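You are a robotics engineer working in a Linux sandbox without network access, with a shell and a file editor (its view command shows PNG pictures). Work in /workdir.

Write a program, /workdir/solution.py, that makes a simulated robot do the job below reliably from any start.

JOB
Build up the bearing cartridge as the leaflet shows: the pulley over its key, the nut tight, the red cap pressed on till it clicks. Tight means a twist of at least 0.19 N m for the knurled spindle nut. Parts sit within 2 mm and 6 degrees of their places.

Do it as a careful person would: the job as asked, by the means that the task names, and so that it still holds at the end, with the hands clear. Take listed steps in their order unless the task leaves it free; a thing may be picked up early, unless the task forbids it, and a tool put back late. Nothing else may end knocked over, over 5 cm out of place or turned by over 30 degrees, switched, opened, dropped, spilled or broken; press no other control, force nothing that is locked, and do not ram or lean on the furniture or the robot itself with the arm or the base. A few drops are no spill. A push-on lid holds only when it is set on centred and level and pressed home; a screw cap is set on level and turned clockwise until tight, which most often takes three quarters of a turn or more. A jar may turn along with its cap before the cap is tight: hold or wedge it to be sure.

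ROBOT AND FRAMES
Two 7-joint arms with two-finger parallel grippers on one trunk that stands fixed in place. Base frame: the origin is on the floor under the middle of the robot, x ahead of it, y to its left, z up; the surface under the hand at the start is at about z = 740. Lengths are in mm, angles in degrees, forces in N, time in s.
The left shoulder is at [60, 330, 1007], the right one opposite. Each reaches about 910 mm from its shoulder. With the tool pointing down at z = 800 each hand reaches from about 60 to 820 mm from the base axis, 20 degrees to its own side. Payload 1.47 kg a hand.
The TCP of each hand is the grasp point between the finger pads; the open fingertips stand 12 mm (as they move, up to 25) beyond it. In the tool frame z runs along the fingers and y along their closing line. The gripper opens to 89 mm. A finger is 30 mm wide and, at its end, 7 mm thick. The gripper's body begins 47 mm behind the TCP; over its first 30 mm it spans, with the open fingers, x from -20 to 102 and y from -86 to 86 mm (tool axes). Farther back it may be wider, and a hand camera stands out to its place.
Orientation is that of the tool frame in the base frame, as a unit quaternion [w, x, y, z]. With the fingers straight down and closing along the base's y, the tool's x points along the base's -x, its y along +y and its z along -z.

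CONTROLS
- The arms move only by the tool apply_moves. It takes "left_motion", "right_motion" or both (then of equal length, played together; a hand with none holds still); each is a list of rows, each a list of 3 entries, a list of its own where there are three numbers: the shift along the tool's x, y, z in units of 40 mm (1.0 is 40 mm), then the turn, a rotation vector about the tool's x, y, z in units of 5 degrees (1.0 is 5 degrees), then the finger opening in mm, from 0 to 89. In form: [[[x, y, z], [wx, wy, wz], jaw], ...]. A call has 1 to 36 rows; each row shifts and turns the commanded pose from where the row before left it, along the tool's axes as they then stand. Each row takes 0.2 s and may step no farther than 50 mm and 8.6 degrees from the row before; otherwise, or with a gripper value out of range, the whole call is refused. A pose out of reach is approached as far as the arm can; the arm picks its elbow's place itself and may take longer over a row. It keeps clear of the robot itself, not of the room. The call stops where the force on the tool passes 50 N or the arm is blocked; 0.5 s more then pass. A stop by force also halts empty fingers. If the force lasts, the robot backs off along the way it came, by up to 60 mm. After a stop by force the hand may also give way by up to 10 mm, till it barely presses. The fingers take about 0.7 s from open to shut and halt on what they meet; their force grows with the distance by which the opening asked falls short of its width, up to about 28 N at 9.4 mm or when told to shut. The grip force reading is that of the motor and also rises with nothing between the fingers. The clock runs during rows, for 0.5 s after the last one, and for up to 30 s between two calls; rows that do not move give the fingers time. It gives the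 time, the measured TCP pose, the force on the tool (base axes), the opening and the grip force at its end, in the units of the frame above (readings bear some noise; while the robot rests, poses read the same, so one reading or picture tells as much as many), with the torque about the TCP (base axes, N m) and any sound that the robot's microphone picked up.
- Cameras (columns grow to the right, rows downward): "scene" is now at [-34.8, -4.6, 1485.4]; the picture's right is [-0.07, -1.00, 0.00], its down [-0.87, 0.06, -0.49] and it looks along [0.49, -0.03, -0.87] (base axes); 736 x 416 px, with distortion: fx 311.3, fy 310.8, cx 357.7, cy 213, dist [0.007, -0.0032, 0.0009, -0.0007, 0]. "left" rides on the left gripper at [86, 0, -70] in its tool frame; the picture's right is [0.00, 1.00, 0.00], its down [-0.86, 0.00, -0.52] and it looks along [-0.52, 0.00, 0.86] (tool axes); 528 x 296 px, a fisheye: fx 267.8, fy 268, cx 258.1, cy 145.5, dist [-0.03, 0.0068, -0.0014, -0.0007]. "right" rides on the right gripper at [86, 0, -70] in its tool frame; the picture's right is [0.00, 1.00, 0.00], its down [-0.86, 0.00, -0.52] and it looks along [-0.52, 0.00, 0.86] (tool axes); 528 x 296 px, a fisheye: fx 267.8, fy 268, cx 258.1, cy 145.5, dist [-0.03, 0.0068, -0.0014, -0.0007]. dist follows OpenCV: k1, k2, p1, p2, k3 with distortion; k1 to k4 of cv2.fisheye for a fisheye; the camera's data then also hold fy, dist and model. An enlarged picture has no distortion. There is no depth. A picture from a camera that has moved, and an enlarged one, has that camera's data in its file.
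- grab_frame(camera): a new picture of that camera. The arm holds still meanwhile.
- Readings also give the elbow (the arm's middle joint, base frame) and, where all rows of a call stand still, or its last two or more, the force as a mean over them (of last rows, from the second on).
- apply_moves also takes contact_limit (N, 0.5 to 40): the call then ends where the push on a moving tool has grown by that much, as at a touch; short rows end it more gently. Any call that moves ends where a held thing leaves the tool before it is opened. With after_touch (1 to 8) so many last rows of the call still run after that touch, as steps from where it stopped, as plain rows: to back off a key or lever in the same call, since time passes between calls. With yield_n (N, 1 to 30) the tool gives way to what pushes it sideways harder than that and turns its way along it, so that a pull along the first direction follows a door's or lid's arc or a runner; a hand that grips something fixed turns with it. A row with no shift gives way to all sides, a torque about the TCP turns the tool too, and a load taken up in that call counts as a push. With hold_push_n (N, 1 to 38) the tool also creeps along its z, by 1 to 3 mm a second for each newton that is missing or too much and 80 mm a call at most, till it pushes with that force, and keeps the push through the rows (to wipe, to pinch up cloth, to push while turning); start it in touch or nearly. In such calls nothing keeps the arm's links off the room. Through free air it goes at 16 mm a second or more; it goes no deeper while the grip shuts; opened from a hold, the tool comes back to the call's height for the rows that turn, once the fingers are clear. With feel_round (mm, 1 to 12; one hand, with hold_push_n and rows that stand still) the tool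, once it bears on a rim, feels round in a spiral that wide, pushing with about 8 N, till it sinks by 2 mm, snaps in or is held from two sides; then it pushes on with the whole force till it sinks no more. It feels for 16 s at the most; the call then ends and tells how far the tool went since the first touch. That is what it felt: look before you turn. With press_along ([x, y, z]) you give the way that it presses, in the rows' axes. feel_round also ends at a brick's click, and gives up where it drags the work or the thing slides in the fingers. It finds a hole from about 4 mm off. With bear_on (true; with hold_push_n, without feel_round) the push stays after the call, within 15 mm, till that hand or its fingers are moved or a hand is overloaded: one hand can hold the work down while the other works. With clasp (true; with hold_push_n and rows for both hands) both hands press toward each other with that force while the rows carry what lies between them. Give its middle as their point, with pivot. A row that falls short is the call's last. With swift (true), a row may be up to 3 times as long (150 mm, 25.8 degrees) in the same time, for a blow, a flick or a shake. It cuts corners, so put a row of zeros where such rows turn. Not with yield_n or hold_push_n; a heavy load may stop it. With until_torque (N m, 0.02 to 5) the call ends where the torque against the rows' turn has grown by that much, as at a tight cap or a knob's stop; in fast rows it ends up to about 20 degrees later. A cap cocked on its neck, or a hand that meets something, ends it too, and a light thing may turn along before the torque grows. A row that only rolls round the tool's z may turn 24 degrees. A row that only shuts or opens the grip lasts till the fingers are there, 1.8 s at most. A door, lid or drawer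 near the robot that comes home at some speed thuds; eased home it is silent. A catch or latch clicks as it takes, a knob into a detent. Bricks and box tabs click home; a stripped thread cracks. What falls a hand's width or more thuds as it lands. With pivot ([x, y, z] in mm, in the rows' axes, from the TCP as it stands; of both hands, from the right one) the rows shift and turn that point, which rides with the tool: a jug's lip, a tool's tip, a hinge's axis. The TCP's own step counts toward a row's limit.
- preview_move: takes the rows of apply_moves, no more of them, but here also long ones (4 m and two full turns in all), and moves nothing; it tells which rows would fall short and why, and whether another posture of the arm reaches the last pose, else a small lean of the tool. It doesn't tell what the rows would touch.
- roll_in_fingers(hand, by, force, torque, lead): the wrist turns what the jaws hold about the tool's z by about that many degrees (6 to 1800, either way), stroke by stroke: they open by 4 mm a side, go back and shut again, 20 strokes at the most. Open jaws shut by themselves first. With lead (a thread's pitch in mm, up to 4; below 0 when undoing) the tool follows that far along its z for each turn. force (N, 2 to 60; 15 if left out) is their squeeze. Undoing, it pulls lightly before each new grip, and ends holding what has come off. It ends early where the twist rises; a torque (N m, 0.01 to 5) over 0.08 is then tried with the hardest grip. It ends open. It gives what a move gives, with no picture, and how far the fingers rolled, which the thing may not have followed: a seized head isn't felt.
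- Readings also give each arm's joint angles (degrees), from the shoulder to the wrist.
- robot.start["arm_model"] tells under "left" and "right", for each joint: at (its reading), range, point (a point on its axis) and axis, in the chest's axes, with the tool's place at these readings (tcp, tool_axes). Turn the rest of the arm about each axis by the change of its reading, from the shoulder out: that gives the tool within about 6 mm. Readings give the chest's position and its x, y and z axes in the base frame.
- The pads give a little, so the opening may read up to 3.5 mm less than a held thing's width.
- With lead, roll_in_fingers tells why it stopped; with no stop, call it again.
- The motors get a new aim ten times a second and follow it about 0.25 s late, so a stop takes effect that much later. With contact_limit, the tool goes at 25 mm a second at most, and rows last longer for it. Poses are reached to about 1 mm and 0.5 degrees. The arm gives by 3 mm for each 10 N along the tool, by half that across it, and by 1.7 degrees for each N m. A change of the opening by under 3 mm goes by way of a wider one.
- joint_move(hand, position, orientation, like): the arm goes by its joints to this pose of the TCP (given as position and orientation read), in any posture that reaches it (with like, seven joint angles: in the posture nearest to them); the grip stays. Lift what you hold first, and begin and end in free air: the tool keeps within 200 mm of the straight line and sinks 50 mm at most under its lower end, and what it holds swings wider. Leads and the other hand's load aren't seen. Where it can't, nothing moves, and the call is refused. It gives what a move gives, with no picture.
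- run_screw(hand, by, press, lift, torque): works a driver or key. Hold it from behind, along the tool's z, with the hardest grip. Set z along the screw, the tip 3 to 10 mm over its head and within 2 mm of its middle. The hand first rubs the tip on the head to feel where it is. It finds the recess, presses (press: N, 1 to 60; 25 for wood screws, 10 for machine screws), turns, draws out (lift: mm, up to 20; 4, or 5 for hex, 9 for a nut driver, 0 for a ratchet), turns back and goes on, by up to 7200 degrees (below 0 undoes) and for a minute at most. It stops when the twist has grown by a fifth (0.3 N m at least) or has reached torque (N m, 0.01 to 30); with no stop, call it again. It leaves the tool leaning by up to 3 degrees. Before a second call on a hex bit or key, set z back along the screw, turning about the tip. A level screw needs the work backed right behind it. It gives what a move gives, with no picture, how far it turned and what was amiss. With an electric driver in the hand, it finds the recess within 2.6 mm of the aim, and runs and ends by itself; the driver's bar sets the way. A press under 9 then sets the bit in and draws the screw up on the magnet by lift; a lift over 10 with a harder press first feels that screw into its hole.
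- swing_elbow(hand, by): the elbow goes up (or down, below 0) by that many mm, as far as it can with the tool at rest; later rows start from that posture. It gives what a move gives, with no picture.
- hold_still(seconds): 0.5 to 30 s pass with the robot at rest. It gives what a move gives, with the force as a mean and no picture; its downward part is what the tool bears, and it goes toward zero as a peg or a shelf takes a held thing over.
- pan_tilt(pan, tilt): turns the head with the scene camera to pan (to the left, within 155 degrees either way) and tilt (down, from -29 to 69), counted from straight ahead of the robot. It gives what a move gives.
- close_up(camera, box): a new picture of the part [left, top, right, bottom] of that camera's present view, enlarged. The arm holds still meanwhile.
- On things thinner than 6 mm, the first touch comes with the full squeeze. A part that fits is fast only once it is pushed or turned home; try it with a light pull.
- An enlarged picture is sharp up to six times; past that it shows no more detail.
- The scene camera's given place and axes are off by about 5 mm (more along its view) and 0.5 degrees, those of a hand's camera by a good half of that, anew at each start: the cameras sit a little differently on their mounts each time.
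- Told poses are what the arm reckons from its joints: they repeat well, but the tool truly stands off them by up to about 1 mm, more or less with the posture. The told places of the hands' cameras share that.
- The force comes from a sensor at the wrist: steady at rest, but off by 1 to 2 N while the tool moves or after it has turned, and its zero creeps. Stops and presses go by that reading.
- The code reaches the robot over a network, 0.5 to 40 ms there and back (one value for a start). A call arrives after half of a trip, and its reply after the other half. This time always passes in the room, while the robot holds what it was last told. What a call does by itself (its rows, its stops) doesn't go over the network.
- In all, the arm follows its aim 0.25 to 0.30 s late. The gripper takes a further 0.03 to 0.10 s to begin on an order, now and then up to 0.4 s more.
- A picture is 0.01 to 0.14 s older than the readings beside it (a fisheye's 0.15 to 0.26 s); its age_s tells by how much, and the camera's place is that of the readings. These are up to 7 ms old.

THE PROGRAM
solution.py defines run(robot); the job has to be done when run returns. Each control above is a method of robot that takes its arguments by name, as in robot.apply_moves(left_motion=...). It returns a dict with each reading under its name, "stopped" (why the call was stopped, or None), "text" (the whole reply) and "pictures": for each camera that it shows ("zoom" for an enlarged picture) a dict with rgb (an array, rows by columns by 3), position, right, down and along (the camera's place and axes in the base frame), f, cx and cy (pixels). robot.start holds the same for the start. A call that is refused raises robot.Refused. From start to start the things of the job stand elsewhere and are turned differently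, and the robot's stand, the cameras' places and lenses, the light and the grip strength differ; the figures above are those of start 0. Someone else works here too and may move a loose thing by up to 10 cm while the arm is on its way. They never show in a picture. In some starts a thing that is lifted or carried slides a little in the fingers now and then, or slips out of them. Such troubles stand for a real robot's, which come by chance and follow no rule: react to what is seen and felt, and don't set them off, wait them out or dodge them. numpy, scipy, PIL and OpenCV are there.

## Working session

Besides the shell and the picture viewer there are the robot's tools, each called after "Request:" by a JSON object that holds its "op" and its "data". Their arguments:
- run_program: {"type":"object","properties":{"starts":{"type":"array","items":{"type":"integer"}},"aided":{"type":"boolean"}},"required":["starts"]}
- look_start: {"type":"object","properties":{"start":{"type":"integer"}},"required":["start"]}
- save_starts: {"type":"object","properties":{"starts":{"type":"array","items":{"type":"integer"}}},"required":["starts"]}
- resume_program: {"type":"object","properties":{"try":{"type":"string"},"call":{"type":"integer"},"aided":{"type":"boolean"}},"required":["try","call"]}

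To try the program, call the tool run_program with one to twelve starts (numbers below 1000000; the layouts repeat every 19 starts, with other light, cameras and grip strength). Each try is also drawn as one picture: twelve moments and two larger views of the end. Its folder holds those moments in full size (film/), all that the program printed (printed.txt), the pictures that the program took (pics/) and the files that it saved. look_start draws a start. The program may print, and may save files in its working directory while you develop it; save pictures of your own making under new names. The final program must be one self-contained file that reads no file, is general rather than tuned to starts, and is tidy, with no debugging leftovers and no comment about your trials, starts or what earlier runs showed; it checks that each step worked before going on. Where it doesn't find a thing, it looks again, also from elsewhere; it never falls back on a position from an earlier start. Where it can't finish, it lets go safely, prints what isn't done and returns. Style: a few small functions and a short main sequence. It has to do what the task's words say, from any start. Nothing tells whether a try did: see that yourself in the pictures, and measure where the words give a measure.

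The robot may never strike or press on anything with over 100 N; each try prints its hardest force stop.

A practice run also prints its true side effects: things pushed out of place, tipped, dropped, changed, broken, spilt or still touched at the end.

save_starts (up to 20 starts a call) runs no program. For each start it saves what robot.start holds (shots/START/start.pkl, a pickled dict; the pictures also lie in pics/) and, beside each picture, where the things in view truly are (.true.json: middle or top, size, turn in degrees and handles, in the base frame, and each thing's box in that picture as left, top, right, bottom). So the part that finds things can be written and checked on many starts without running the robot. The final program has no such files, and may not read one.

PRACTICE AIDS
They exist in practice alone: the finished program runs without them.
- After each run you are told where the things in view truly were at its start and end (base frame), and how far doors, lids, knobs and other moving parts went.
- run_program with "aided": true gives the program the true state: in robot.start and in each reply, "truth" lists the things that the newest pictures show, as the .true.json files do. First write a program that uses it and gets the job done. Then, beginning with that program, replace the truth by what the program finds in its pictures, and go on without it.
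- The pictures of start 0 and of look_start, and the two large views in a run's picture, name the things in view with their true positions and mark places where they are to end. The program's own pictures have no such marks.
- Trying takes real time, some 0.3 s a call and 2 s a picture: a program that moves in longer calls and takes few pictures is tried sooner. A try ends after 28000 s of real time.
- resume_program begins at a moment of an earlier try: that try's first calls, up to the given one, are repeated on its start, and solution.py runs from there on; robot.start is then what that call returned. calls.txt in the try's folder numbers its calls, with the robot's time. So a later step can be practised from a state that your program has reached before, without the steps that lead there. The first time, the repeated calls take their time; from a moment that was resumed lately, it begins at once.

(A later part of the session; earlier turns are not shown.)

View /tmp/m.png

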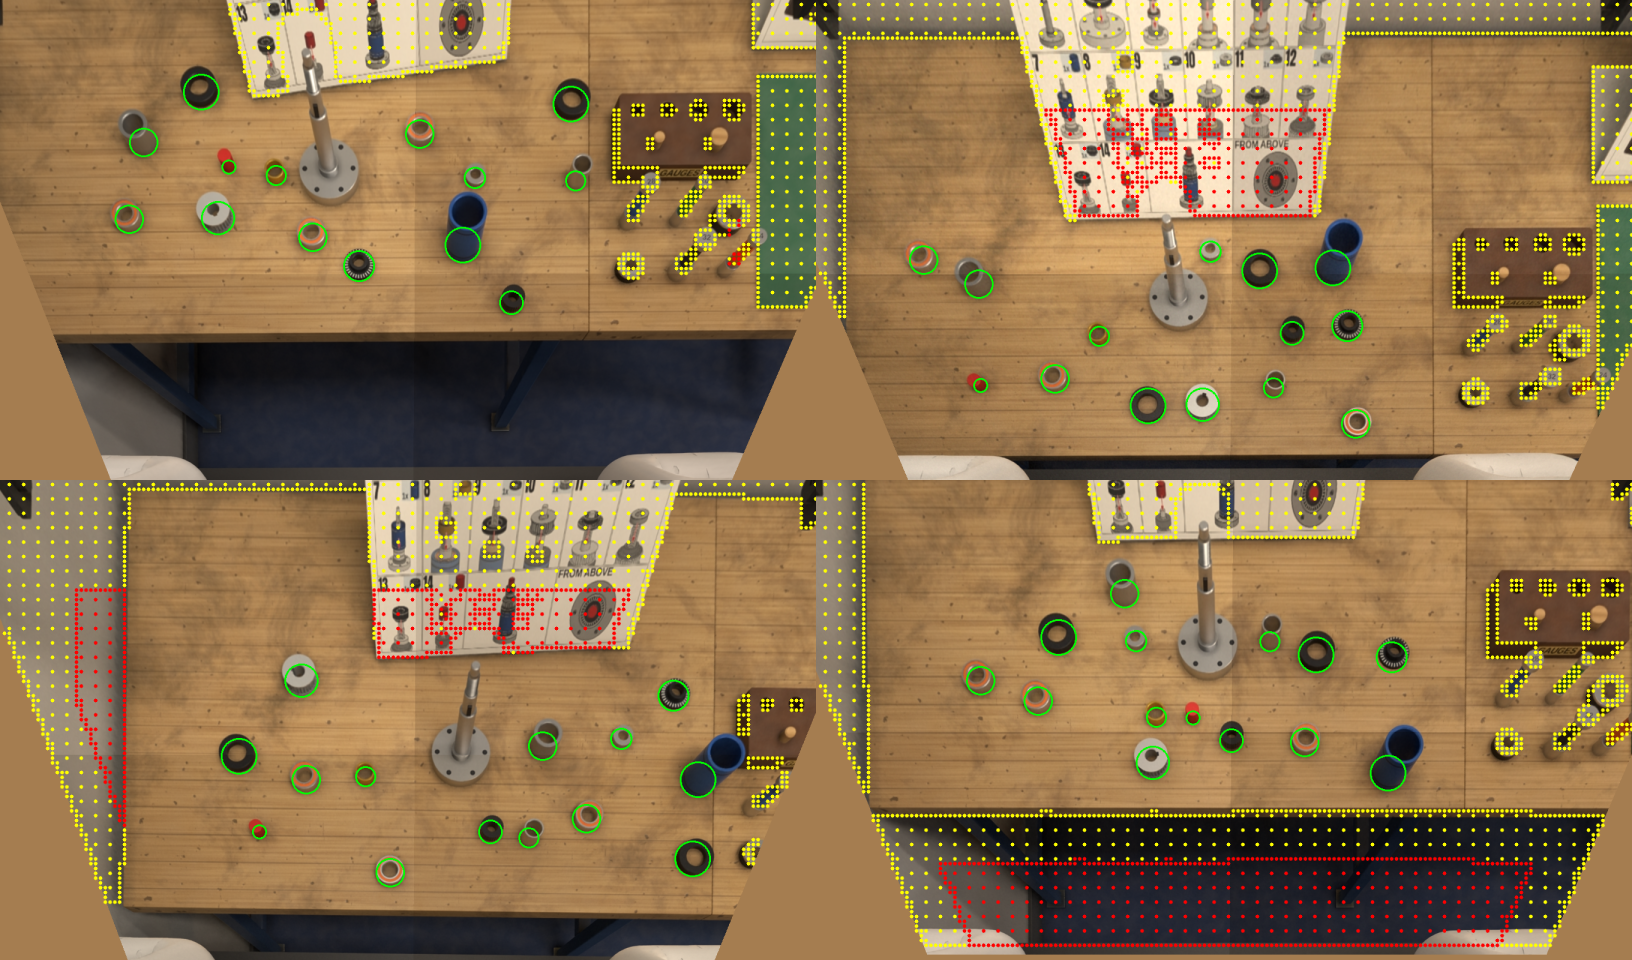

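```bash
cd /workdir && ls && ls dev runs && wc -l dev/main.py && sed -n 1,330p dev/main.py
```

```text
dev
mont.py
pics
runs
shots
solution.py
start0
dev:
base.py
e1.py
e2.py
e3.py
e4.py
e5.py
e6.py
kin.py
main.py
t1.py
t2.py
t3.py
t4.py
t5.py
vis.py

runs:
002_start1
003_start1
004_start1
005_start1
006_start1
007_start12
007_start2
007_start6
008_start10
009_start3
732 dev/main.py
"""Builds up the bearing cartridge on its upright spindle.

The scene camera finds the parts, and a hand camera measures each one on the bench and again in
the fingers. The lower parts are held from the side, so that the hand passes the spindle and
carries them right down to their seats; the upper ones are held from above.
Lengths are in mm and angles in degrees. The place of a part is the middle of its underside.
"""
from collections import Counter, namedtuple

import cv2
import numpy as np
from scipy.optimize import least_squares, minimize
from scipy.spatial.transform import Rotation

# ---------------------------------------------------------------- the parts

# face: (inner radius, outer radius, height) of a flat band in the part's colour.
# edges: (radius, height) of its further circular edges. grip: (width, height of the fingertips).
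Kind = namedtuple("Kind", "name colour radius height face edges grip")
COVER = Kind("bearing cover", "black", 29, 10, (17.3, 28.5, 10), ((29, 9.5), (16.3, 9)), (58, 1))
BEARING = Kind("ball bearing", "orange", 23.5, 12, (16, 20.2, 12),
               ((23, 12), (13.4, 12), (12.6, 11.2)), (47, 1))
NARROW = Kind("narrow spacer", "steel", 16, 30, (13.4, 15.5, 30), ((16, 29.5), (12.6, 29.2)), (32, 12))
WIDE = Kind("wide spacer", "steel", 23, 30, (17.5, 22.5, 30), ((23, 29.5), (16.3, 28.8)), (46, 12))
HOUSING = Kind("spindle housing", "blue", 29, 67, (25.1, 28.3, 67), ((29, 66.3), (23.6, 65.5)), (58, 45))
RING = Kind("brass ring", "brass", 16, 14, (13.4, 15.5, 14), ((16, 13.5), (12.6, 13.2)), (32, 2))
PULLEY = Kind("toothed pulley", "steel", 27, 18, (10.6, 27, 18), ((9.6, 17),), (52.5, 3.5))
DISC = Kind("encoder disc", "black", 25, 12, (10.6, 15.3, 12), ((24.8, 5), (9.6, 11)), (32, 6))
WASHER = Kind("thrust washer", "steel", 17, 8, (9, 16.5, 8), ((17, 7.5), (8.2, 7.2)), (34, 1))
NUT = Kind("spindle nut", "black", 19, 17, (9, 18.4, 17), ((8.2, 16.2),), (38, 4))
CAP = Kind("end cap", "red", 11, 20, (0, 10.5, 20), ((11, 19.5),), (22, 4))
FLANGE = Kind("spindle", "steel", 48, 16, (0, 47.6, 16), (), None)
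TIP = Kind("spindle tip", "steel", 6, 176, (0, 4.9, 176), ((6, 174),), None)

# The leaflet's order, with the height of each seat over the bench.
STEPS = [(COVER, 16), (BEARING, 26), (BEARING, 38), (NARROW, 50), (WIDE, 50), (BEARING, 80),
         (HOUSING, 26), (RING, 92), (COVER, 93), (PULLEY, 106), (DISC, 124), (WASHER, 136),
         (NUT, 144), (CAP, 164)]

BENCH = 740.0
UP = np.array([0.0, 0.0, 1.0])
CARRY = TIP.height + 16           # height of a carried part over the bench
UPRIGHT, LEANING, SIDEWAYS = 0, 25, 63    # tilts of the hand from the vertical
DEEPEST_UPRIGHT = 105             # below this seat an upright hand's palm meets the spindle's tip


class Trouble(Exception):
    """A step did not go as planned."""


# ---------------------------------------------------------------- pictures

def project(pic, points):
    """Pixels at which a picture shows points of the base frame."""
    rel = np.asarray(points, float) - pic["position"]
    x, y, z = (rel @ pic[axis] for axis in ("right", "down", "along"))
    if pic.get("model") == "fisheye":
        off_axis = np.hypot(x, y) + 1e-9
        angle = np.arctan2(off_axis, z)
        scale = angle * np.polyval([*pic["dist"][::-1], 1], angle ** 2) / off_axis
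    else:
        scale = 1 / np.maximum(z, 1)
    return np.stack([pic["f"] * x * scale + pic["cx"], pic["f"] * y * scale + pic["cy"]], -1)


def sample(image, pic, points):
    """An image's values where its picture shows these points."""
    pixels = project(pic, points).astype(np.float32)
    values = cv2.remap(image, pixels.reshape(-1, *pixels.shape[-2:]), None, cv2.INTER_LINEAR,
                       borderMode=cv2.BORDER_REPLICATE)
    return values.reshape(pixels.shape[:-1] + image.shape[2:])


def tones(pic, blur=0.6):
    """The picture's colours as logarithms, whose differences don't depend on the light."""
    return cv2.GaussianBlur(np.log(pic["rgb"].astype(np.float32) + 20), (0, 0), blur)


def remounted(pic, shift, turn=Rotation.identity()):
    """The picture with its camera shifted and turned."""
    axes = {axis: turn.apply(np.array(pic[axis])) for axis in ("right", "down", "along")}
    return {**pic, **axes, "position": pic["position"] + shift}


def close_up(robot, camera, view, points):
    """An enlarged picture of these points, given the camera's present whole view."""
    pixels, size = project(view, points), np.array(view["rgb"].shape[1::-1])
    low = np.clip(pixels.min(0), 0, size - 20)
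    high = np.clip(pixels.max(0), low + 20, size)
    return robot.close_up(camera=camera, box=[int(v) for v in (*low, *high)])["pictures"]["zoom"]


def heading(angle):
    angle = np.radians(angle)
    return np.stack([np.cos(angle), np.sin(angle), np.zeros_like(angle)], -1)


def circle(radius, height, count=60):
    return radius * heading(np.linspace(0, 360, count, endpoint=False)) + height * UP


def lattice(*axes):
    return np.stack(np.meshgrid(*axes, indexing="ij"), -1).astype(float)


def edges_of(kind):
    inner, outer, height = kind.face
    return [(radius, height) for radius in (inner, outer) if radius] + list(kind.edges)


def contrast(image, pic, one_side, other_side):
    """How well (0 to 1) an edge shows between two rows of points."""
    step = np.linalg.norm(sample(image, pic, one_side) - sample(image, pic, other_side), axis=-1)
    return (step / (step + 0.4)).mean(-1)


def locate(pic, kind, guess, reach, hinge=None):
    """Fits a part's edges to a close picture, within reach (x, y, z) of the guess.

    Gives its place, its lean about the hinge axis (if there is one) and how well it fits.
    """
    pixels_per_mm = pic["f"] / ((guess + kind.height * UP - pic["position"]) @ pic["along"])
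    free = np.flatnonzero([*reach, hinge is not None])
    shifts = lattice(*(np.linspace(-r, r, 2 * round(r / 0.7) + 1) for r in reach)).reshape(-1, 1, 3)
    pose = None
    for gap in (0.6, 0.25):
        image = tones(pic, max(0.7, 0.6 * gap * pixels_per_mm))
        sides = [np.vstack([circle(r + d, h) for r, h in edges_of(kind)]) for d in (-gap, gap)]
        if pose is None:
            best = contrast(image, pic, *(guess + shifts + side for side in sides)).argmax()
            pose = np.append(guess + shifts[best, 0], 0)

        def misfit(values):
            pose[free] = values
            lean = Rotation.from_rotvec(pose[3] * (UP if hinge is None else hinge), degrees=True)
            return -contrast(image, pic, *(pose[:3] + lean.apply(side) for side in sides))

        simplex = pose[free] + gap * np.eye(len(free) + 1, len(free), -1)
        fit = -misfit(minimize(misfit, pose[free], method="Nelder-Mead",
                               options={"initial_simplex": simplex, "xatol": 0.01}).x)
    return pose[:3], pose[3], fit


def turned(points, angles):
    """The points turned about the vertical by each of the angles."""
    return points @ Rotation.from_rotvec(np.outer(-angles, UP), degrees=True).as_matrix()


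def key_direction(pics, foot):
    """Where the spindle's dark key points; it lies midway between two of the six dark bolts."""
    angles = np.arange(0, 360, 0.5)
    key = lattice([10, 12], np.linspace(-2.8, 2.8, 5), np.linspace(110, 121, 6)).reshape(-1, 3)
    bolts = np.vstack([39 * heading(a) + circle(3.4, FLANGE.height, 12) for a in range(30, 360, 60)])
    light = sum(sample(tones(pic), pic, foot + turned(marks, angles)).mean((1, 2))
                for pic in pics for marks in (key, bolts))
    return angles[light.argmin()]


def keyway_direction(pic, place):
    """Where the slot in the pulley's bore points."""
    def outline(grow):
        flanks = lattice(np.linspace(10.3, 12, 5), [-3.2 - grow, 3.2 + grow], PULLEY.height)
        end = lattice(12.5 + grow, np.linspace(-2.7, 2.7, 8), PULLEY.height)
        return place + turned(np.vstack([flanks.reshape(-1, 3), end.reshape(-1, 3)]), angles)

    angles = np.arange(0, 360, 0.5)
    fits = sum(contrast(tones(pic, 1), pic, outline(-gap), outline(gap)) for gap in (0.25, 0.6))
    return angles[fits.argmax()]


# ---------------------------------------------------------------- the bench from above

MAP = lattice(np.arange(150, 950), np.arange(-680, 680), BENCH)[:, :, 0]    # one cell per mm


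def top_view(pics):
    """Pictures from one viewpoint laid on the map, as tones relative to the wood's."""
    top = np.zeros(MAP.shape, np.float32)
    for pic in pics:
        image = tones(pic)
        warmth = image[..., 0] - image[..., 2]
        wood = np.median(image[warmth >= np.percentile(warmth, 85) - 0.2], 0)
        pixels = project(pic, MAP)
        shown = ((pixels >= 0) & (pixels < image.shape[1::-1])).all(-1)
        top[shown] = sample(image - wood, pic, MAP)[shown]
    return top


def colour_masks(top):
    red, green, blue = top.transpose(2, 0, 1)
    light, cool = top.mean(-1), blue - red
    return {"steel": (cool > 0.25) & (cool < 1.1) & (light > -0.55),
            "black": (cool > 0.2) & (cool < 1.1) & (light < -0.25),
            "blue": cool > 1.1,
            "brass": (green - blue > 0.2) & (red - green < 0.25),
            "orange": (red - green > 0.15) & (cool < -0.1) & (blue - green < 0.2),
            "red": (red - green > 0.45) & (blue - green > 0.15),
            "not wood": (abs(red - green) > 0.22) | (abs(blue - green) > 0.2) | (light < -0.6)}


def at_height(layer, eye, height):
    """A layer of the top view, shrunk so that things of this height lie over their own feet."""
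    grow = (eye[2] - BENCH) / (eye[2] - BENCH - height)
    row, column = (eye - MAP[0, 0])[:2] * (1 - grow)
    return cv2.warpAffine(layer.astype(np.float32), np.array([[grow, 0, column], [0, grow, row]]),
                          layer.shape[::-1], flags=cv2.INTER_LINEAR | cv2.WARP_INVERSE_MAP)


def edge_field(top):
    """Edge directions as the cosine and sine of the doubled angle, fading out for weak edges."""
    across, down = (cv2.Sobel(top, -1, *order, scale=1 / 8) for order in ((1, 0), (0, 1)))
    power = (across ** 2 + down ** 2).sum(-1) + 0.04 ** 2
    return (across ** 2 - down ** 2).sum(-1) / power, (2 * across * down).sum(-1) / power


def likeness(kind, mask, field, eye):
    """A map of how much (0 to 1) each place looks like this part, by its colour and its edges."""
    down, across = np.mgrid[-52:53, -52:53]
    radius, angle = np.hypot(across, down), 2 * np.arctan2(down, across)

    def mean(layer, height, band, weight=1):
        return cv2.filter2D(at_height(layer, eye, height), -1, band * weight / band.sum())

    inner, outer, height = kind.face
    colour = mean(mask, height, (radius >= inner) & (radius <= outer))
    rims = [sum(mean(layer, h, abs(radius - r) < 0.8, wave(angle))
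                for layer, wave in zip(field, (np.cos, np.sin))) for r, h in edges_of(kind)[:3]]
    return np.minimum(colour / 0.7, 1) * np.min(rims, 0)


def find_parts(pics, kinds):
    """Likely places of these kinds of part, as (likeness, kind, place)."""
    top = top_view(pics)
    masks, field = colour_masks(top), edge_field(top)
    found = []
    for kind in kinds:
        score = likeness(kind, masks[kind.colour], field, pics[0]["position"])
        peaks = (score > 0.35) & (score == cv2.dilate(score, np.ones((21, 21))))
        found += [(value, kind, place) for value, place in zip(score[peaks], MAP[peaks])]
    return found


def choose_parts(found, wanted, foot):
    """The likeliest finds that don't overlap, no more than wanted of each kind, as (kind, place)."""
    chosen, room = [], Counter(wanted)
    for _, kind, place in sorted(found, key=lambda find: -find[0]):
        apart = (np.linalg.norm(place - spot) > 0.8 * (kind.radius + other.radius)
                 for other, spot in chosen + [(FLANGE, foot)])
        if room[kind] > 0 and all(apart):
            chosen.append((kind, place))
            room[kind] -= 1
    return chosen


def find_clutter(pics, parts, foot):
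    """Whatever is neither bench, part nor spindle, as columns (x, y, radius, height)."""
    eye = pics[0]["position"]
    busy = colour_masks(top_view(pics))["not wood"].astype(np.uint8)
    bench_edge = np.argmax(busy.mean(1) < 0.5)
    busy[:bench_edge + 20] = 0
    known = [(place, kind.radius, kind.height) for kind, place in parts + [(FLANGE, foot)]]
    for place, radius, height in known + [(foot, HOUSING.radius, CARRY)]:
        for grow in (eye[2] - BENCH) / (eye[2] - BENCH - np.linspace(0, height, 12)):
            row, column = (eye + grow * (place - eye) - MAP[0, 0])[:2]
            cv2.circle(busy, (int(column), int(row)), int(grow * radius + 6), 0, -1)
    busy = cv2.morphologyEx(busy, cv2.MORPH_OPEN, np.ones((9, 9), np.uint8))
    tall = np.all([at_height(busy, eye, height) > 0.5 for height in range(0, 160, 20)], 0)
    columns = []
    for mask, height in ((busy, 85), (tall, 280)):
        cells = cv2.dilate(mask.astype(np.uint8), np.ones((5, 5), np.uint8))[::8, ::8]
        rim = cells > cv2.erode(cells, np.ones((3, 3), np.uint8))
        rim[::3, ::3] |= cells[::3, ::3] > 0
        columns += [(x, y, 4, height) for x, y, _ in MAP[::8, ::8][rim]]
    return columns


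# ---------------------------------------------------------------- the arms

def attitude(yaw, tilt):
    """The tool's rotation with its camera toward yaw and its fingers swung that way by tilt."""
    return Rotation.from_euler("ZXY", [yaw, 180, tilt], degrees=True)


def fingertip(opening):
    """How far the fingertips stand beyond the TCP."""
    return np.sqrt(55 ** 2 - (opening / 2 - 9) ** 2) - 30


def hold_point(kind, tilt):
    """The place of a gripped part in the tool frame; tilted fingers hold by their lower corners."""
    width, lift = kind.grip
    corner = np.array([-15.0 * (tilt > 0), 0, fingertip(width)])
    inward = {UPRIGHT: 0, LEANING: 3, SIDEWAYS: -2}[tilt]
    return corner + attitude(0, tilt).inv().apply([inward, 0, -lift])


class Arm:
    """One arm. It moves its point: a place in the tool frame, mostly that of the held part."""

    def __init__(self, robot, side):
        self.robot, self.side, self.reply = robot, side, robot.start
        self.shoulder = np.array([60.0, 330 if side == "left" else -330, BENCH])
        self.point, self.yaw, self.tilt, self.opening = np.zeros(3), 0, 0, 89
        self.camera_error = np.zeros(6)
        self.foot = None    # of the spindle, as this arm reckons it

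    def read(self, name):
        return np.array(self.reply[f"{self.side}_{name}"], float)

    @property
    def rotation(self):
        return Rotation.from_quat(np.roll(self.read("orientation"), -1))

    @property
    def place(self):
        return self.read("position") + self.rotation.apply(self.point)

    def bearing(self, place):
        """The direction of a place from the shoulder."""
        return np.degrees(np.arctan2(*(place - self.shoulder)[1::-1]))

    def call(self, control, **options):
        self.reply = getattr(self.robot, control)(hand=self.side, **options)
        return self.reply

    def play(self, rows, **options):
        """Plays rows of (shift, turn) in the tool's axes; tells whether they all ran."""
        rows = [[list(np.divide(shift, 40)), list(np.divide(turn, 5)), float(self.opening)]
                for shift, turn in rows]
        for first in range(0, len(rows), 36):
```

```bash
cd /workdir && sed -n 330,800p dev/main.py
```

```text
        for first in range(0, len(rows), 36):
            self.reply = self.robot.apply_moves(**{f"{self.side}_motion": rows[first:first + 36]}, **options)
            if self.reply["stopped"]:
                return False
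        return True

    def rest(self, rows=1, **options):
        return self.play([(np.zeros(3), np.zeros(3))] * rows, **options)

    def set_fingers(self, opening):
        self.opening = opening
        self.rest()

    def move(self, place, yaw=None, tilt=None, speed=150, **options):
        """Takes the point straight to a place; tells whether nothing stopped it."""
        start = np.array([*self.place, self.yaw, self.tilt])
        way = np.array([*place, self.yaw if yaw is None else yaw, self.tilt if tilt is None else tilt]) - start
        count = int(max(np.linalg.norm(way[:3]) / (0.2 * speed), np.linalg.norm(way[3:]) / 5)) + 1
        shares = np.arange(1, count + 1) / count
        if not options:
            shares = (1 - np.cos(np.pi * shares)) / 2
        rows, tcp, rotation = [], self.read("position"), self.rotation
        for pose in start + np.outer(shares, way):
            turned_to = attitude(*pose[3:])
            moved_to = pose[:3] - turned_to.apply(self.point)
            rows.append((rotation.inv().apply(moved_to - tcp), (rotation.inv() * turned_to).as_rotvec(degrees=True)))
            tcp, rotation = moved_to, turned_to
        arrived = self.play(rows, **options)
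        reached = start[3:] + np.outer([1] if arrived else np.linspace(0, 1, 200), way[3:])
        self.yaw, self.tilt = min(reached, key=lambda a: (attitude(*a) * self.rotation.inv()).magnitude())
        return arrived

    def go(self, place, yaw=None, tilt=None):
        """A move through free air."""
        if not self.move(place, yaw, tilt):
            raise Trouble(f"the {self.side} arm stopped: {self.reply['stopped']}")

    def settle(self, place, yaw=None, tilt=None):
        """A move through free air that ends as exactly as the arm can."""
        for _ in range(4):
            self.go(place, yaw, tilt)
            if np.abs(self.place - place).max() < 0.6:
                return
        if np.abs(self.place - place).max() > 2:
            raise Trouble(f"the {self.side} arm falls short")

    def rise(self):
        self.go(over(self.place, max(CARRY, self.place[2] - BENCH)))

    def travel(self, place, yaw, tilt):
        """Goes over a place. It crosses the bench no farther back than the spindle, clear of the leaflet."""
        self.draw_back()
        if place[0] > self.foot[0] + 30:
            self.go(over([self.foot[0], place[1]]), yaw, tilt)
        self.go(over(place), yaw, tilt)

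    def draw_back(self):
        if self.place[2] < BENCH + CARRY - 3:
            self.rise()
        if self.foot is not None and self.place[0] > self.foot[0] + 30:
            self.go(over([self.foot[0], self.place[1]]))

    def park(self):
        """Goes to the resting posture, high over the bench and out of the scene camera's way."""
        self.draw_back()
        self.call("joint_move", position=list(self.shoulder + [340, 0, 480]),
                  orientation=list(np.roll(attitude(0, 0).as_quat(), 1)), like=[0, -20, 0, 100, 0, 100, 0])
        self.point, self.yaw, self.tilt = np.zeros(3), 0, 0

    def corrected(self, pic, rotation, error):
        turn = Rotation.from_rotvec(rotation.apply(error[3:]), degrees=True)
        return remounted(pic, rotation.apply(error[:3]), turn)

    def look(self, points):
        """A close picture of these points from the hand's camera."""
        mount = self.rotation.apply([[86, 0, -70], [0, 1, 0], [-0.856, 0, -0.517], [-0.517, 0, 0.856]])
        view = {**self.robot.start["pictures"][self.side], **dict(zip(("position", "right", "down", "along"), mount))}
        pic = close_up(self.robot, self.side, remounted(view, self.read("position")), points)
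        return self.corrected(pic, self.rotation, self.camera_error)


def over(place, height=CARRY):
    return np.array([place[0], place[1], BENCH + height])


def calibrate(arm, guess):
    """Views the spindle from all round, to learn where it stands and how the hand's camera sits."""
    views = []
    for swing, tilt, height in ((-110, 0, 215), (-50, SIDEWAYS, 215), (0, 0, 260), (50, SIDEWAYS, 215), (110, 0, 215)):
        arm.go(over(guess, height), arm.bearing(guess) + swing, tilt)
        arm.rest()
        reach = 8 if views else 28
        pic = arm.look(guess + np.vstack([circle(FLANGE.radius + reach, FLANGE.height), circle(8 + reach, TIP.height)]))
        flange = locate(pic, FLANGE, guess, (reach, reach, 0))[0]
        flange, _, fit = locate(pic, FLANGE, flange, (3, 3, 6))
        if fit > 0.25:
            guess = guess if views else over(flange, 0)
            views.append((pic, arm.rotation, flange, locate(pic, TIP, flange, (2.5, 2.5, 0))[0]))
    if len(views) < 4:
        raise Trouble("the hand's camera does not make out the spindle")

    def misfits(values):
        error, foot = values[:6], values[6:]
        out = [error[:3] / 15, error[3:], [(foot[2] - BENCH) / 3]]
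        for pic, rotation, flange, tip in views:
            true = arm.corrected(pic, rotation, error)
            for seen, top in ((tip, TIP.height * UP), (flange, FLANGE.height * UP)):
                distance = np.linalg.norm(foot + top - true["position"])
                out.append((project(true, foot + top) - project(pic, seen + top)) * distance / pic["f"])
            out.append([(distance - np.linalg.norm(flange + top - pic["position"])) / 2])
        return np.concatenate(out)

    values = least_squares(misfits, np.append(np.zeros(6), guess), loss="soft_l1", f_scale=0.3).x
    arm.camera_error, arm.foot = values[:6], values[6:]
    arm.park()
    return [arm.corrected(pic, rotation, arm.camera_error) for pic, rotation, _, _ in views]


# ---------------------------------------------------------------- the cell

class Cell:
    """The robot and what it knows of the bench."""

    def __init__(self, robot):
        self.robot = robot
        self.arms = [Arm(robot, "left"), Arm(robot, "right")]
        self.view, self.scene_error = None, np.zeros(3)
        self.foot, self.key = None, None
        self.parts, self.clutter = [], []

    def aim_head(self, pan, tilt):
        self.robot.pan_tilt(pan=pan, tilt=tilt)
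        self.robot.hold_still(seconds=0.5)
        self.view = self.robot.grab_frame(camera="scene")["pictures"]["scene"]

    def look(self, points):
        return remounted(close_up(self.robot, "scene", self.view, points), self.scene_error)

    def look_at_bench(self):
        return [self.look(lattice(xs, ys, BENCH).reshape(-1, 3))
                for xs in ((470, 950), (150, 490)) for ys in ((-680, 15), (-15, 680))]

    def find_spindle(self):
        for pan, tilt in ((0, 55), (15, 48), (-15, 62)):
            self.aim_head(pan, tilt)
            found = find_parts(self.look_at_bench(), [FLANGE])
            if found:
                break
        else:
            raise Trouble("the spindle is not to be seen")
        seen = max(found, key=lambda find: find[0])[2]
        pics = [pic for arm in self.arms for pic in calibrate(arm, seen)]
        self.foot = np.mean([arm.foot for arm in self.arms], 0)
        self.key = key_direction(pics, self.foot)
        self.scene_error = self.foot - seen

    def survey(self, wanted):
        """Finds the wanted parts; the hands look for those that the scene camera misses."""
        pics = self.look_at_bench()
        found = find_parts(pics, set(wanted))
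        for arm in self.arms:
            if len(choose_parts([find for find in found if find[0] > 0.55], wanted, self.foot)) < len(wanted):
                found += find_parts(self.look_from_side(arm), set(wanted))
        self.parts = choose_parts(found, wanted, self.foot)
        self.clutter = find_clutter(pics, self.parts, self.foot)

    def look_from_side(self, arm):
        """Pictures of the bench on this arm's side and behind the spindle."""
        side = np.sign(arm.shoulder[1])
        arm.go(self.foot + [-70, 170 * side, 330], 0, LEANING)
        arm.rest()
        pics = [arm.look(self.foot + lattice(xs, side * np.array(ys), 0).reshape(-1, 3))
                for xs, ys in (((-150, 280), (150, 500)), ((-150, 280), (-100, 200)), ((30, 280), (-110, 110)))]
        arm.park()
        return pics

    def obstacles(self, but=None, spindle=True):
        """All that stands in the hand's way, as columns (x, y, radius, height)."""
        columns = self.clutter + [(*arm.shoulder[:2], 90, 400) for arm in self.arms]
        columns += [(*place[:2], kind.radius, kind.height) for kind, place in self.parts if place is not but]
        if spindle:
            columns += [(*self.foot[:2], radius, height) for radius, height in ((48, 16), (29, 136), (19, 185))]
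        return np.array(columns)

    def seat_error(self, kind, seat):
        """How far a part on the spindle stands over its seat, or None if it isn't seen there."""
        pic = self.look(self.foot + np.vstack([circle(55, 0), circle(20, CARRY)]))
        foot = locate(pic, FLANGE, self.foot, (3, 3, 0))[0]
        span = (TIP.height - seat) / 2 + 3
        place, _, fit = locate(pic, kind, foot + (seat + span - 5) * UP, (0, 0, span))
        return place[2] - foot[2] - seat if fit > 0.08 else None


# ---------------------------------------------------------------- choosing a grip

Grip = namedtuple("Grip", "room arm tilt yaw end_yaw")


def hand_spheres(kind):
    """The opened hand and its wrist as spheres (x, y, z, radius) in the tool frame."""
    half, tip = kind.grip[0] / 2 + 7, fingertip(kind.grip[0])
    side = [(x, half + radius - 1, z, radius) for x in (-10, 0, 10)
            for z, radius in ((tip - 4, 5), (tip - 13, 6), (tip - 24, 8), (tip - 38, 11))]
    side += [(0, half + 24, tip - 60, 18), (0, half + 30, tip - 80, 18), (0, 50, -85, 24),
             (0, 30, -65, 21), (0, 22, -95, 32), (0, 14, -125, 40)]
    middle = [(0, 0, -65, 21), (92, 0, -80, 28), (62, 0, -108, 18), (0, 0, -165, 44), (0, 0, -205, 50),
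              (0, 0, -250, 75)]
    return np.array(side + [(x, -y, z, radius) for x, y, z, radius in side] + middle)


def room_for_hand(kind, place, yaw, tilt, obstacles):
    """The least gap between the obstacles and a hand that grips a part at this place."""
    spheres = hand_spheres(kind)
    centres = place + attitude(yaw, tilt).apply(spheres[:, :3] - hold_point(kind, tilt))
    beside = np.linalg.norm(centres[:, None, :2] - obstacles[:, :2], axis=-1) - obstacles[:, 2]
    above = centres[:, 2:] - BENCH - obstacles[:, 3]
    return (np.hypot(beside.clip(0), above.clip(0)) - spheres[:, 3:]).min()


def postures(tilt):
    """Ranges of the hand's yaw, from the arm's own direction, within which the wrist turns smoothly."""
    if tilt == SIDEWAYS:
        return [np.arange(42, 101, 6), -np.arange(42, 101, 6)]
    return [np.arange(-155 + tilt, 156 - tilt, 5)]


def rate_yaws(arm, kind, place, tilt, swings, obstacles):
    """Each yaw at which the arm reaches a part there, with the room left, less a little for strain."""
    rated = []
    for swing in swings:
        yaw = arm.bearing(place) + swing
        wrist = np.linalg.norm((place - arm.shoulder - 262 * np.sin(np.radians(tilt)) * heading(yaw))[:2])
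        cramped = tilt == SIDEWAYS and (wrist < 290 or np.linalg.norm((place - arm.shoulder)[:2]) < 390)
        if 245 < wrist < 675 and not cramped:
            strain = abs(abs(swing) - tilt) / 100 + abs(wrist - 450) / 100
            rated.append((min(room_for_hand(kind, place, yaw, tilt, obstacles), 22) - strain, yaw))
    return rated


def plan_grip(cell, kind, place, goal, tilt, turn=None, arms=None):
    """The roomiest grip that takes a part from its place to the goal, turning it by turn if given."""
    here = cell.obstacles(place, spindle=np.linalg.norm((place - cell.foot)[:2]) > 5)
    there = cell.obstacles(place, spindle=np.linalg.norm((goal - cell.foot)[:2]) > 5)
    grips = [Grip(-np.inf, None, tilt, 0, 0)]
    for arm in arms or cell.arms:
        for swings in postures(tilt):
            ends = rate_yaws(arm, kind, goal, tilt, swings, there)
            for room, yaw in rate_yaws(arm, kind, place, tilt, swings, here):
                for end_room, end_yaw in ends:
                    miss = 0 if turn is None else (yaw + turn - end_yaw + 180) % 360 - 180
                    if abs(miss) <= 2.5:
                        both = min(room, end_room) + (room + end_room) / 20
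                        grips.append(Grip(both, arm, tilt, yaw, end_yaw + miss))
    return max(grips, key=lambda grip: grip.room)


def plan_detour(cell, kind, place, goal, tilt):
    """A grip and a free spot to move a part to, from where it can be mounted with this tilt."""
    spots = cell.foot + lattice(np.arange(-170, 71, 40), np.arange(-360, 361, 40), 0).reshape(-1, 3)
    obstacles = cell.obstacles(place)
    gaps = (np.linalg.norm(spots[:, None, :2] - obstacles[:, :2], axis=-1) - obstacles[:, 2]).min(1)
    options = [(-np.inf, None, None)]
    for spot in sorted(spots[gaps > kind.radius + 25], key=lambda spot: np.linalg.norm(spot - place)):
        onward = plan_grip(cell, kind, spot, goal, tilt).room
        if onward > ENOUGH_ROOM:
            for first_tilt in (UPRIGHT, LEANING, SIDEWAYS):
                grip = plan_grip(cell, kind, place, spot, first_tilt)
                options.append((min(grip.room - first_tilt / 30, onward - 4), grip, spot))
        if max(option[0] for option in options) > 12 or len(options) > 40:
            break
    return max(options, key=lambda option: option[0])[1:]


ENOUGH_ROOM = 6


# ---------------------------------------------------------------- handling

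def inspect(arm, kind, place, yaw, tilt):
    """Looks at a part on the bench from just over it; gives its exact place and the picture."""
    arm.point, arm.opening = hold_point(kind, tilt), kind.grip[0] + 14
    arm.travel(place, yaw, tilt)
    arm.go(over(place, 65))
    arm.rest()
    pic = arm.look(place + circle(kind.radius + 14, kind.height))
    place, _, fit = locate(pic, kind, over(place, arm.foot[2] - BENCH), (12, 12, 0))
    if fit < 0.2:
        raise Trouble(f"the {kind.name} is not where it was seen")
    return place, pic


def check_held(arm, kind):
    if abs(arm.read("width") - kind.grip[0]) > 3:
        raise Trouble(f"the {kind.name} is not in the fingers")


def grasp(arm, kind, place):
    arm.settle(place + (kind.height - kind.grip[1] + 10) * UP)
    if not arm.move(place, speed=20, contact_limit=5) and arm.place[2] > place[2] + 2:
        raise Trouble(f"the hand met something on its way down to the {kind.name}")
    arm.settle(place)
    arm.set_fingers(kind.grip[0] - 12)
    check_held(arm, kind)


def measure_hold(arm, kind):
    """Makes the held part the arm's point; gives the tilt of the hand at which the part is level."""
    check_held(arm, kind)
    arm.rest()
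    pic = arm.look(arm.place + circle(kind.radius + 7, kind.height))
    place, lean, fit = locate(pic, kind, arm.place, (4, 4, 4), hinge=arm.rotation.apply([0, 1, 0]))
    if fit < 0.15:
        raise Trouble(f"the {kind.name} sits askew in the fingers")
    arm.point = arm.rotation.inv().apply(place - arm.read("position"))
    return arm.tilt - lean


def let_go(arm):
    arm.set_fingers(min(arm.read("width") + 12, 89))


def set_down(arm, kind):
    arm.go(over(arm.place, 15))
    arm.move(over(arm.place, -2), speed=10, contact_limit=4)
    let_go(arm)


def slide_on(arm, seat):
    """Lowers the held part along the spindle, easing it sideways wherever it catches."""
    goal = arm.foot + seat * UP
    for nudge in [np.zeros(3), *circle(1, 0, 6)]:
        arm.settle(over(goal + nudge, min(arm.place[2] - BENCH + 3, TIP.height + 4)))
        arm.move(goal + nudge - UP, speed=12, contact_limit=8)
        if arm.place[2] < goal[2] + 1.2:
            return
    raise Trouble("the part catches on the spindle")


def fetch(cell, kind, seat):
    """Picks up a part of this kind and brings it over the spindle; gives the arm that holds it."""
    goal, tilt = cell.foot + seat * UP, SIDEWAYS if seat < DEEPEST_UPRIGHT else UPRIGHT
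    places = [place for other, place in cell.parts if other is kind]
    if not places:
        raise Trouble(f"no {kind.name} is to be seen")
    grip, place = max(((plan_grip(cell, kind, place, goal, tilt), place) for place in places), key=lambda o: o[0].room)
    if grip.room < ENOUGH_ROOM:
        first, spot = plan_detour(cell, kind, place, goal, tilt)
        if first and first.room > grip.room + 3:
            grasp(first.arm, kind, inspect(first.arm, kind, place, first.yaw, first.tilt)[0])
            first.arm.travel(spot, first.end_yaw, first.tilt)
            set_down(first.arm, kind)
            first.arm.park()
            place[:] = spot
            grip = plan_grip(cell, kind, place, goal, tilt)
    if grip.arm is None:
        raise Trouble(f"the {kind.name} is out of reach")
    arm = grip.arm
    exact, pic = inspect(arm, kind, place, grip.yaw, tilt)
    if kind is PULLEY:
        grip = plan_grip(cell, kind, place, goal, tilt, cell.key - keyway_direction(pic, exact), [arm])
        exact, pic = inspect(arm, kind, place, grip.yaw, tilt)
    grasp(arm, kind, exact)
    cell.parts = [part for part in cell.parts if part[1] is not place]
    arm.travel(arm.foot, grip.end_yaw, tilt)
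    return arm


def mount(cell, kind, seat):
    arm = fetch(cell, kind, seat)
    level = measure_hold(arm, kind)
    if kind is PULLEY:
        pic = arm.look(arm.place + circle(18, kind.height))
        arm.go(arm.place, arm.yaw + (cell.key - keyway_direction(pic, arm.place) + 180) % 360 - 180)
    if kind is NUT:
        raise SystemExit
    slide_on(arm, seat)
    let_go(arm)
    arm.park()
    cell.seat_error(kind, seat)


def run(robot):
    cell = Cell(robot)
    for arm in cell.arms:
        arm.park()
    cell.find_spindle()
    cell.survey([kind for kind, _ in STEPS])
    for done, (kind, seat) in enumerate(STEPS):
        for _ in range(3):
            try:
                mount(cell, kind, seat)
                break
            except SystemExit:
                return
            except Trouble as trouble:
                print(trouble)
                if any(arm.read("grip_force") > 5 for arm in cell.arms):
                    return
                for arm in cell.arms:
                    arm.park()
                cell.survey([kind for kind, _ in STEPS[done:]])
        else:
            return
```

```bash
cd /workdir && cat dev/t5.py && cat dev/kin.py && sed -n 1,60p dev/base.py && cat mont.py && nproc && free -g
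```

```text
import pickle, time, json, sys
from main import *
import main
from PIL import Image
np.set_printoptions(precision=1,suppress=True,linewidth=200)
ims=[]
for f in ['007_start2','007_start6','007_start12','009_start3']:
    d=pickle.load(open(f'../runs/{f}/survey.pkl','rb')); pics=d['zooms']
    t=time.time()
    fl=find_parts(pics,[FLANGE]); print(f,[(round(float(a),2),c[:2]) for a,b,c in fl])
    wanted=[k for k,_ in STEPS]
    found=find_parts(pics,set(wanted)); foot=max(fl,key=lambda x:x[0])[2]
    parts=choose_parts(found,wanted,foot)
    print('  ',len(parts),[(b.name.split()[-1][:4],round(float(a),2)) for a,b,c in found if any(c is p for _,p in parts)])
    print('   other',[(b.name,round(float(a),2),c[:2]) for a,b,c in found if not any(c is p for _,p in parts)])
    cl=find_clutter(pics,parts,foot); print('  ',len(cl),time.time()-t)
    im=np.clip(np.exp(top_view(pics))*[185,145,100]-20,0,255).astype(np.uint8)
    for x,y,r,h in cl: cv2.circle(im,(int(y+680),int(x-150)),3,(255,0,0) if h>100 else (255,255,0),-1)
    for k,p in parts: cv2.circle(im,(int(p[1]+680),int(p[0]-150)),int(k.radius),(0,255,0),2)
    ims.append(cv2.resize(im[::-1,::-1],None,fx=.6,fy=.6,interpolation=cv2.INTER_AREA))
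Image.fromarray(np.vstack([np.hstack(ims[:2]),np.hstack(ims[2:])])).save('/tmp/m.png')
import pickle, numpy as np
from scipy.spatial.transform import Rotation as Rot
from base import down
M = pickle.load(open('/workdir/shots/1/start.pkl','rb'))['arm_model']
def fk(side, q):
    m = M[side]; R = np.eye(3); t = np.zeros(3); axes=[]; pts=[]
    for a,p,q0,qi in zip(m['axis'], m['point'], m['at'], q):
        a=np.array(a); p=np.array(p)
        axes.append(R@a); pts.append(R@p+t)
        Ri = Rot.from_rotvec(a*np.radians(qi-q0)).as_matrix()
        t = R@(p - Ri@p) + t; R = R@Ri
    tcp = R@np.array(m['tcp'])+t
    J = np.array([np.r_[np.cross(a, tcp-p)/300, a] for a,p in zip(axes,pts)]).T
    return tcp+[0,0,1007], R@np.array(m['tool_axes']).T, J, np.array(pts)+[0,0,1007]
def track(side, q, pos, R, n=25):
    q=np.array(q,float); p0,R0,_,_ = fk(side,q); w=Rot.from_matrix(R@R0.T).as_rotvec()
    for s in np.linspace(0,1,n+1)[1:]:
        pt = p0+(np.array(pos)-p0)*s; Rt = Rot.from_rotvec(w*s).as_matrix()@R0
        for it in range(3):
            p,Rc,J,_=fk(side,q)
            e=np.r_[(pt-p)/300, Rot.from_matrix(Rt@Rc.T).as_rotvec()]
            q+=np.degrees(J.T@np.linalg.solve(J@J.T+1e-4*np.eye(6),e))
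    return q, np.linalg.norm(fk(side,q)[0]-pos)
if __name__=='__main__':
    np.set_printoptions(precision=0,suppress=True,linewidth=200)
    q=M['left']['at']
    q,e=track('left',q,[557,259,900],down(270)); q,e=track('left',q,[557,259,900],down(340)); print(q,e)
    q2,e=track('left',q,[549,262,825],down(340,62)); print(q2,e)
    q0,e=track('left',[0,-10,0,110,0,70,-60],[500,330,950],down(-60))
    for r in (300,400,500,600,700,800):
        for d in (-15,-30,-45,-60,-80,-100,-120):
            q,e0=track('left',q0,[60+min(r,600),330,950],down(d),8)
            q,e1=track('left',q,[60+r,330,955],down(d,62),15)
            q2,e2=track('left',q,[60+r,330,765],down(d,62),10)
            P=fk('left',q2)[3]
            print(r,d,q,round(e1),q2,round(e2),'elbow',P[3],'wrist',P[5])
import numpy as np, cv2, pickle
from scipy.spatial.transform import Rotation as Rot
np.set_printoptions(precision=2, suppress=True, linewidth=160)

def down(yaw, tilt=0.0):
    """tool pointing down, camera side (tool x) toward azimuth yaw; tilt>0 lifts the camera side"""
    c, s = np.cos(np.radians(yaw)), np.sin(np.radians(yaw))
    R = np.array([[c, s, 0], [s, -c, 0], [0, 0, -1.0]])
    return R @ Rot.from_rotvec([0, tilt, 0], degrees=True).as_matrix()

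def project(pic, P):
    P = np.asarray(P, float) - pic['position']
    x, y, z = P @ pic['right'], P @ pic['down'], P @ pic['along']
    if pic.get('model') == 'fisheye':
        r = np.hypot(x, y) + 1e-9
        t = np.arctan2(r, z); k = pic['dist']
        td = t * (1 + k[0]*t**2 + k[1]*t**4 + k[2]*t**6 + k[3]*t**8)
        a, b = x * td / r, y * td / r
    else:
        a, b = x / z, y / z
        if 'dist' in pic:
            k1, k2, p1, p2, k3 = pic['dist']; r2 = a*a + b*b
            g = 1 + k1*r2 + k2*r2**2 + k3*r2**3
            a, b = a*g + 2*p1*a*b + p2*(r2 + 2*a*a), b*g + p1*(r2 + 2*b*b) + 2*p2*a*b
    return np.stack([pic['f']*a + pic['cx'], pic.get('fy', pic['f'])*b + pic['cy']], -1)

class Arm:
    last = None
    def __init__(s, robot, side):
        s.robot, s.side = robot, side
        Arm.last = robot.start
        s.jaw = 89 if s.get('grip_force') < 3 else 0
        s.cp, s.cR = s.pos, s.R
    def get(s, k): return np.array(Arm.last[s.side + '_' + k])
    @property
    def pos(s): return s.get('position')
    @property
    def R(s): return Rot.from_quat(s.get('orientation'), scalar_first=True).as_matrix()
    def rows(s, rows, **kw):
        r = s.robot.apply_moves(**{s.side + '_motion': rows}, **kw)
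        Arm.last = r
        return r
    def move(s, pos, R=None, jaw=None, step=30, turn=5.2, rest=0, ease=True, **kw):
        if jaw is not None: s.jaw = jaw
        p0, R0 = s.cp, s.cR
        R = R0 if R is None else R
        d = np.asarray(pos, float) - p0
        w = Rot.from_matrix(R0.T @ R).as_rotvec(degrees=True)
        n = int(max(1, np.ceil(np.linalg.norm(d)/step), np.ceil(np.linalg.norm(w)/turn)))
        t = np.linspace(0, 1, n + 1)
        if ease and not kw: t = (1 - np.cos(np.pi*np.linspace(0, 1, n + 2)))/2
        rows = []
        for a, b in zip(t, t[1:]):
            Ri = R0 @ Rot.from_rotvec(w*a, degrees=True).as_matrix()
            rows.append([(Ri.T @ d * (b-a) / 40).tolist(), (w*(b-a)/5).tolist(), float(s.jaw)])
        rows += s.still(rest)
        s.cp, s.cR = p0 + d, R
        for i in range(0, len(rows), 36):
            r = s.rows(rows[i:i+36], **kw)
            if r['stopped']:
import sys
from PIL import Image
def mont(files,out,cols=2,scale=1.0):
    ims=[Image.open(f).convert('RGB') for f in files]
    ims=[i.resize((int(i.width*scale),int(i.height*scale)),Image.LANCZOS) for i in ims]
    w=max(i.width for i in ims);h=max(i.height for i in ims)
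    rows=(len(ims)+cols-1)//cols
    M=Image.new('RGB',(w*cols,h*rows))
    for k,i in enumerate(ims): M.paste(i,((k%cols)*w,(k//cols)*h))
    M.save(out)
if __name__=='__main__':
    mont(sys.argv[4:],sys.argv[1],int(sys.argv[2]),float(sys.argv[3]))
2
               total        used        free      shared  buff/cache   available
Mem:               3           0           3           0           0           3
Swap:              0           0           0
```

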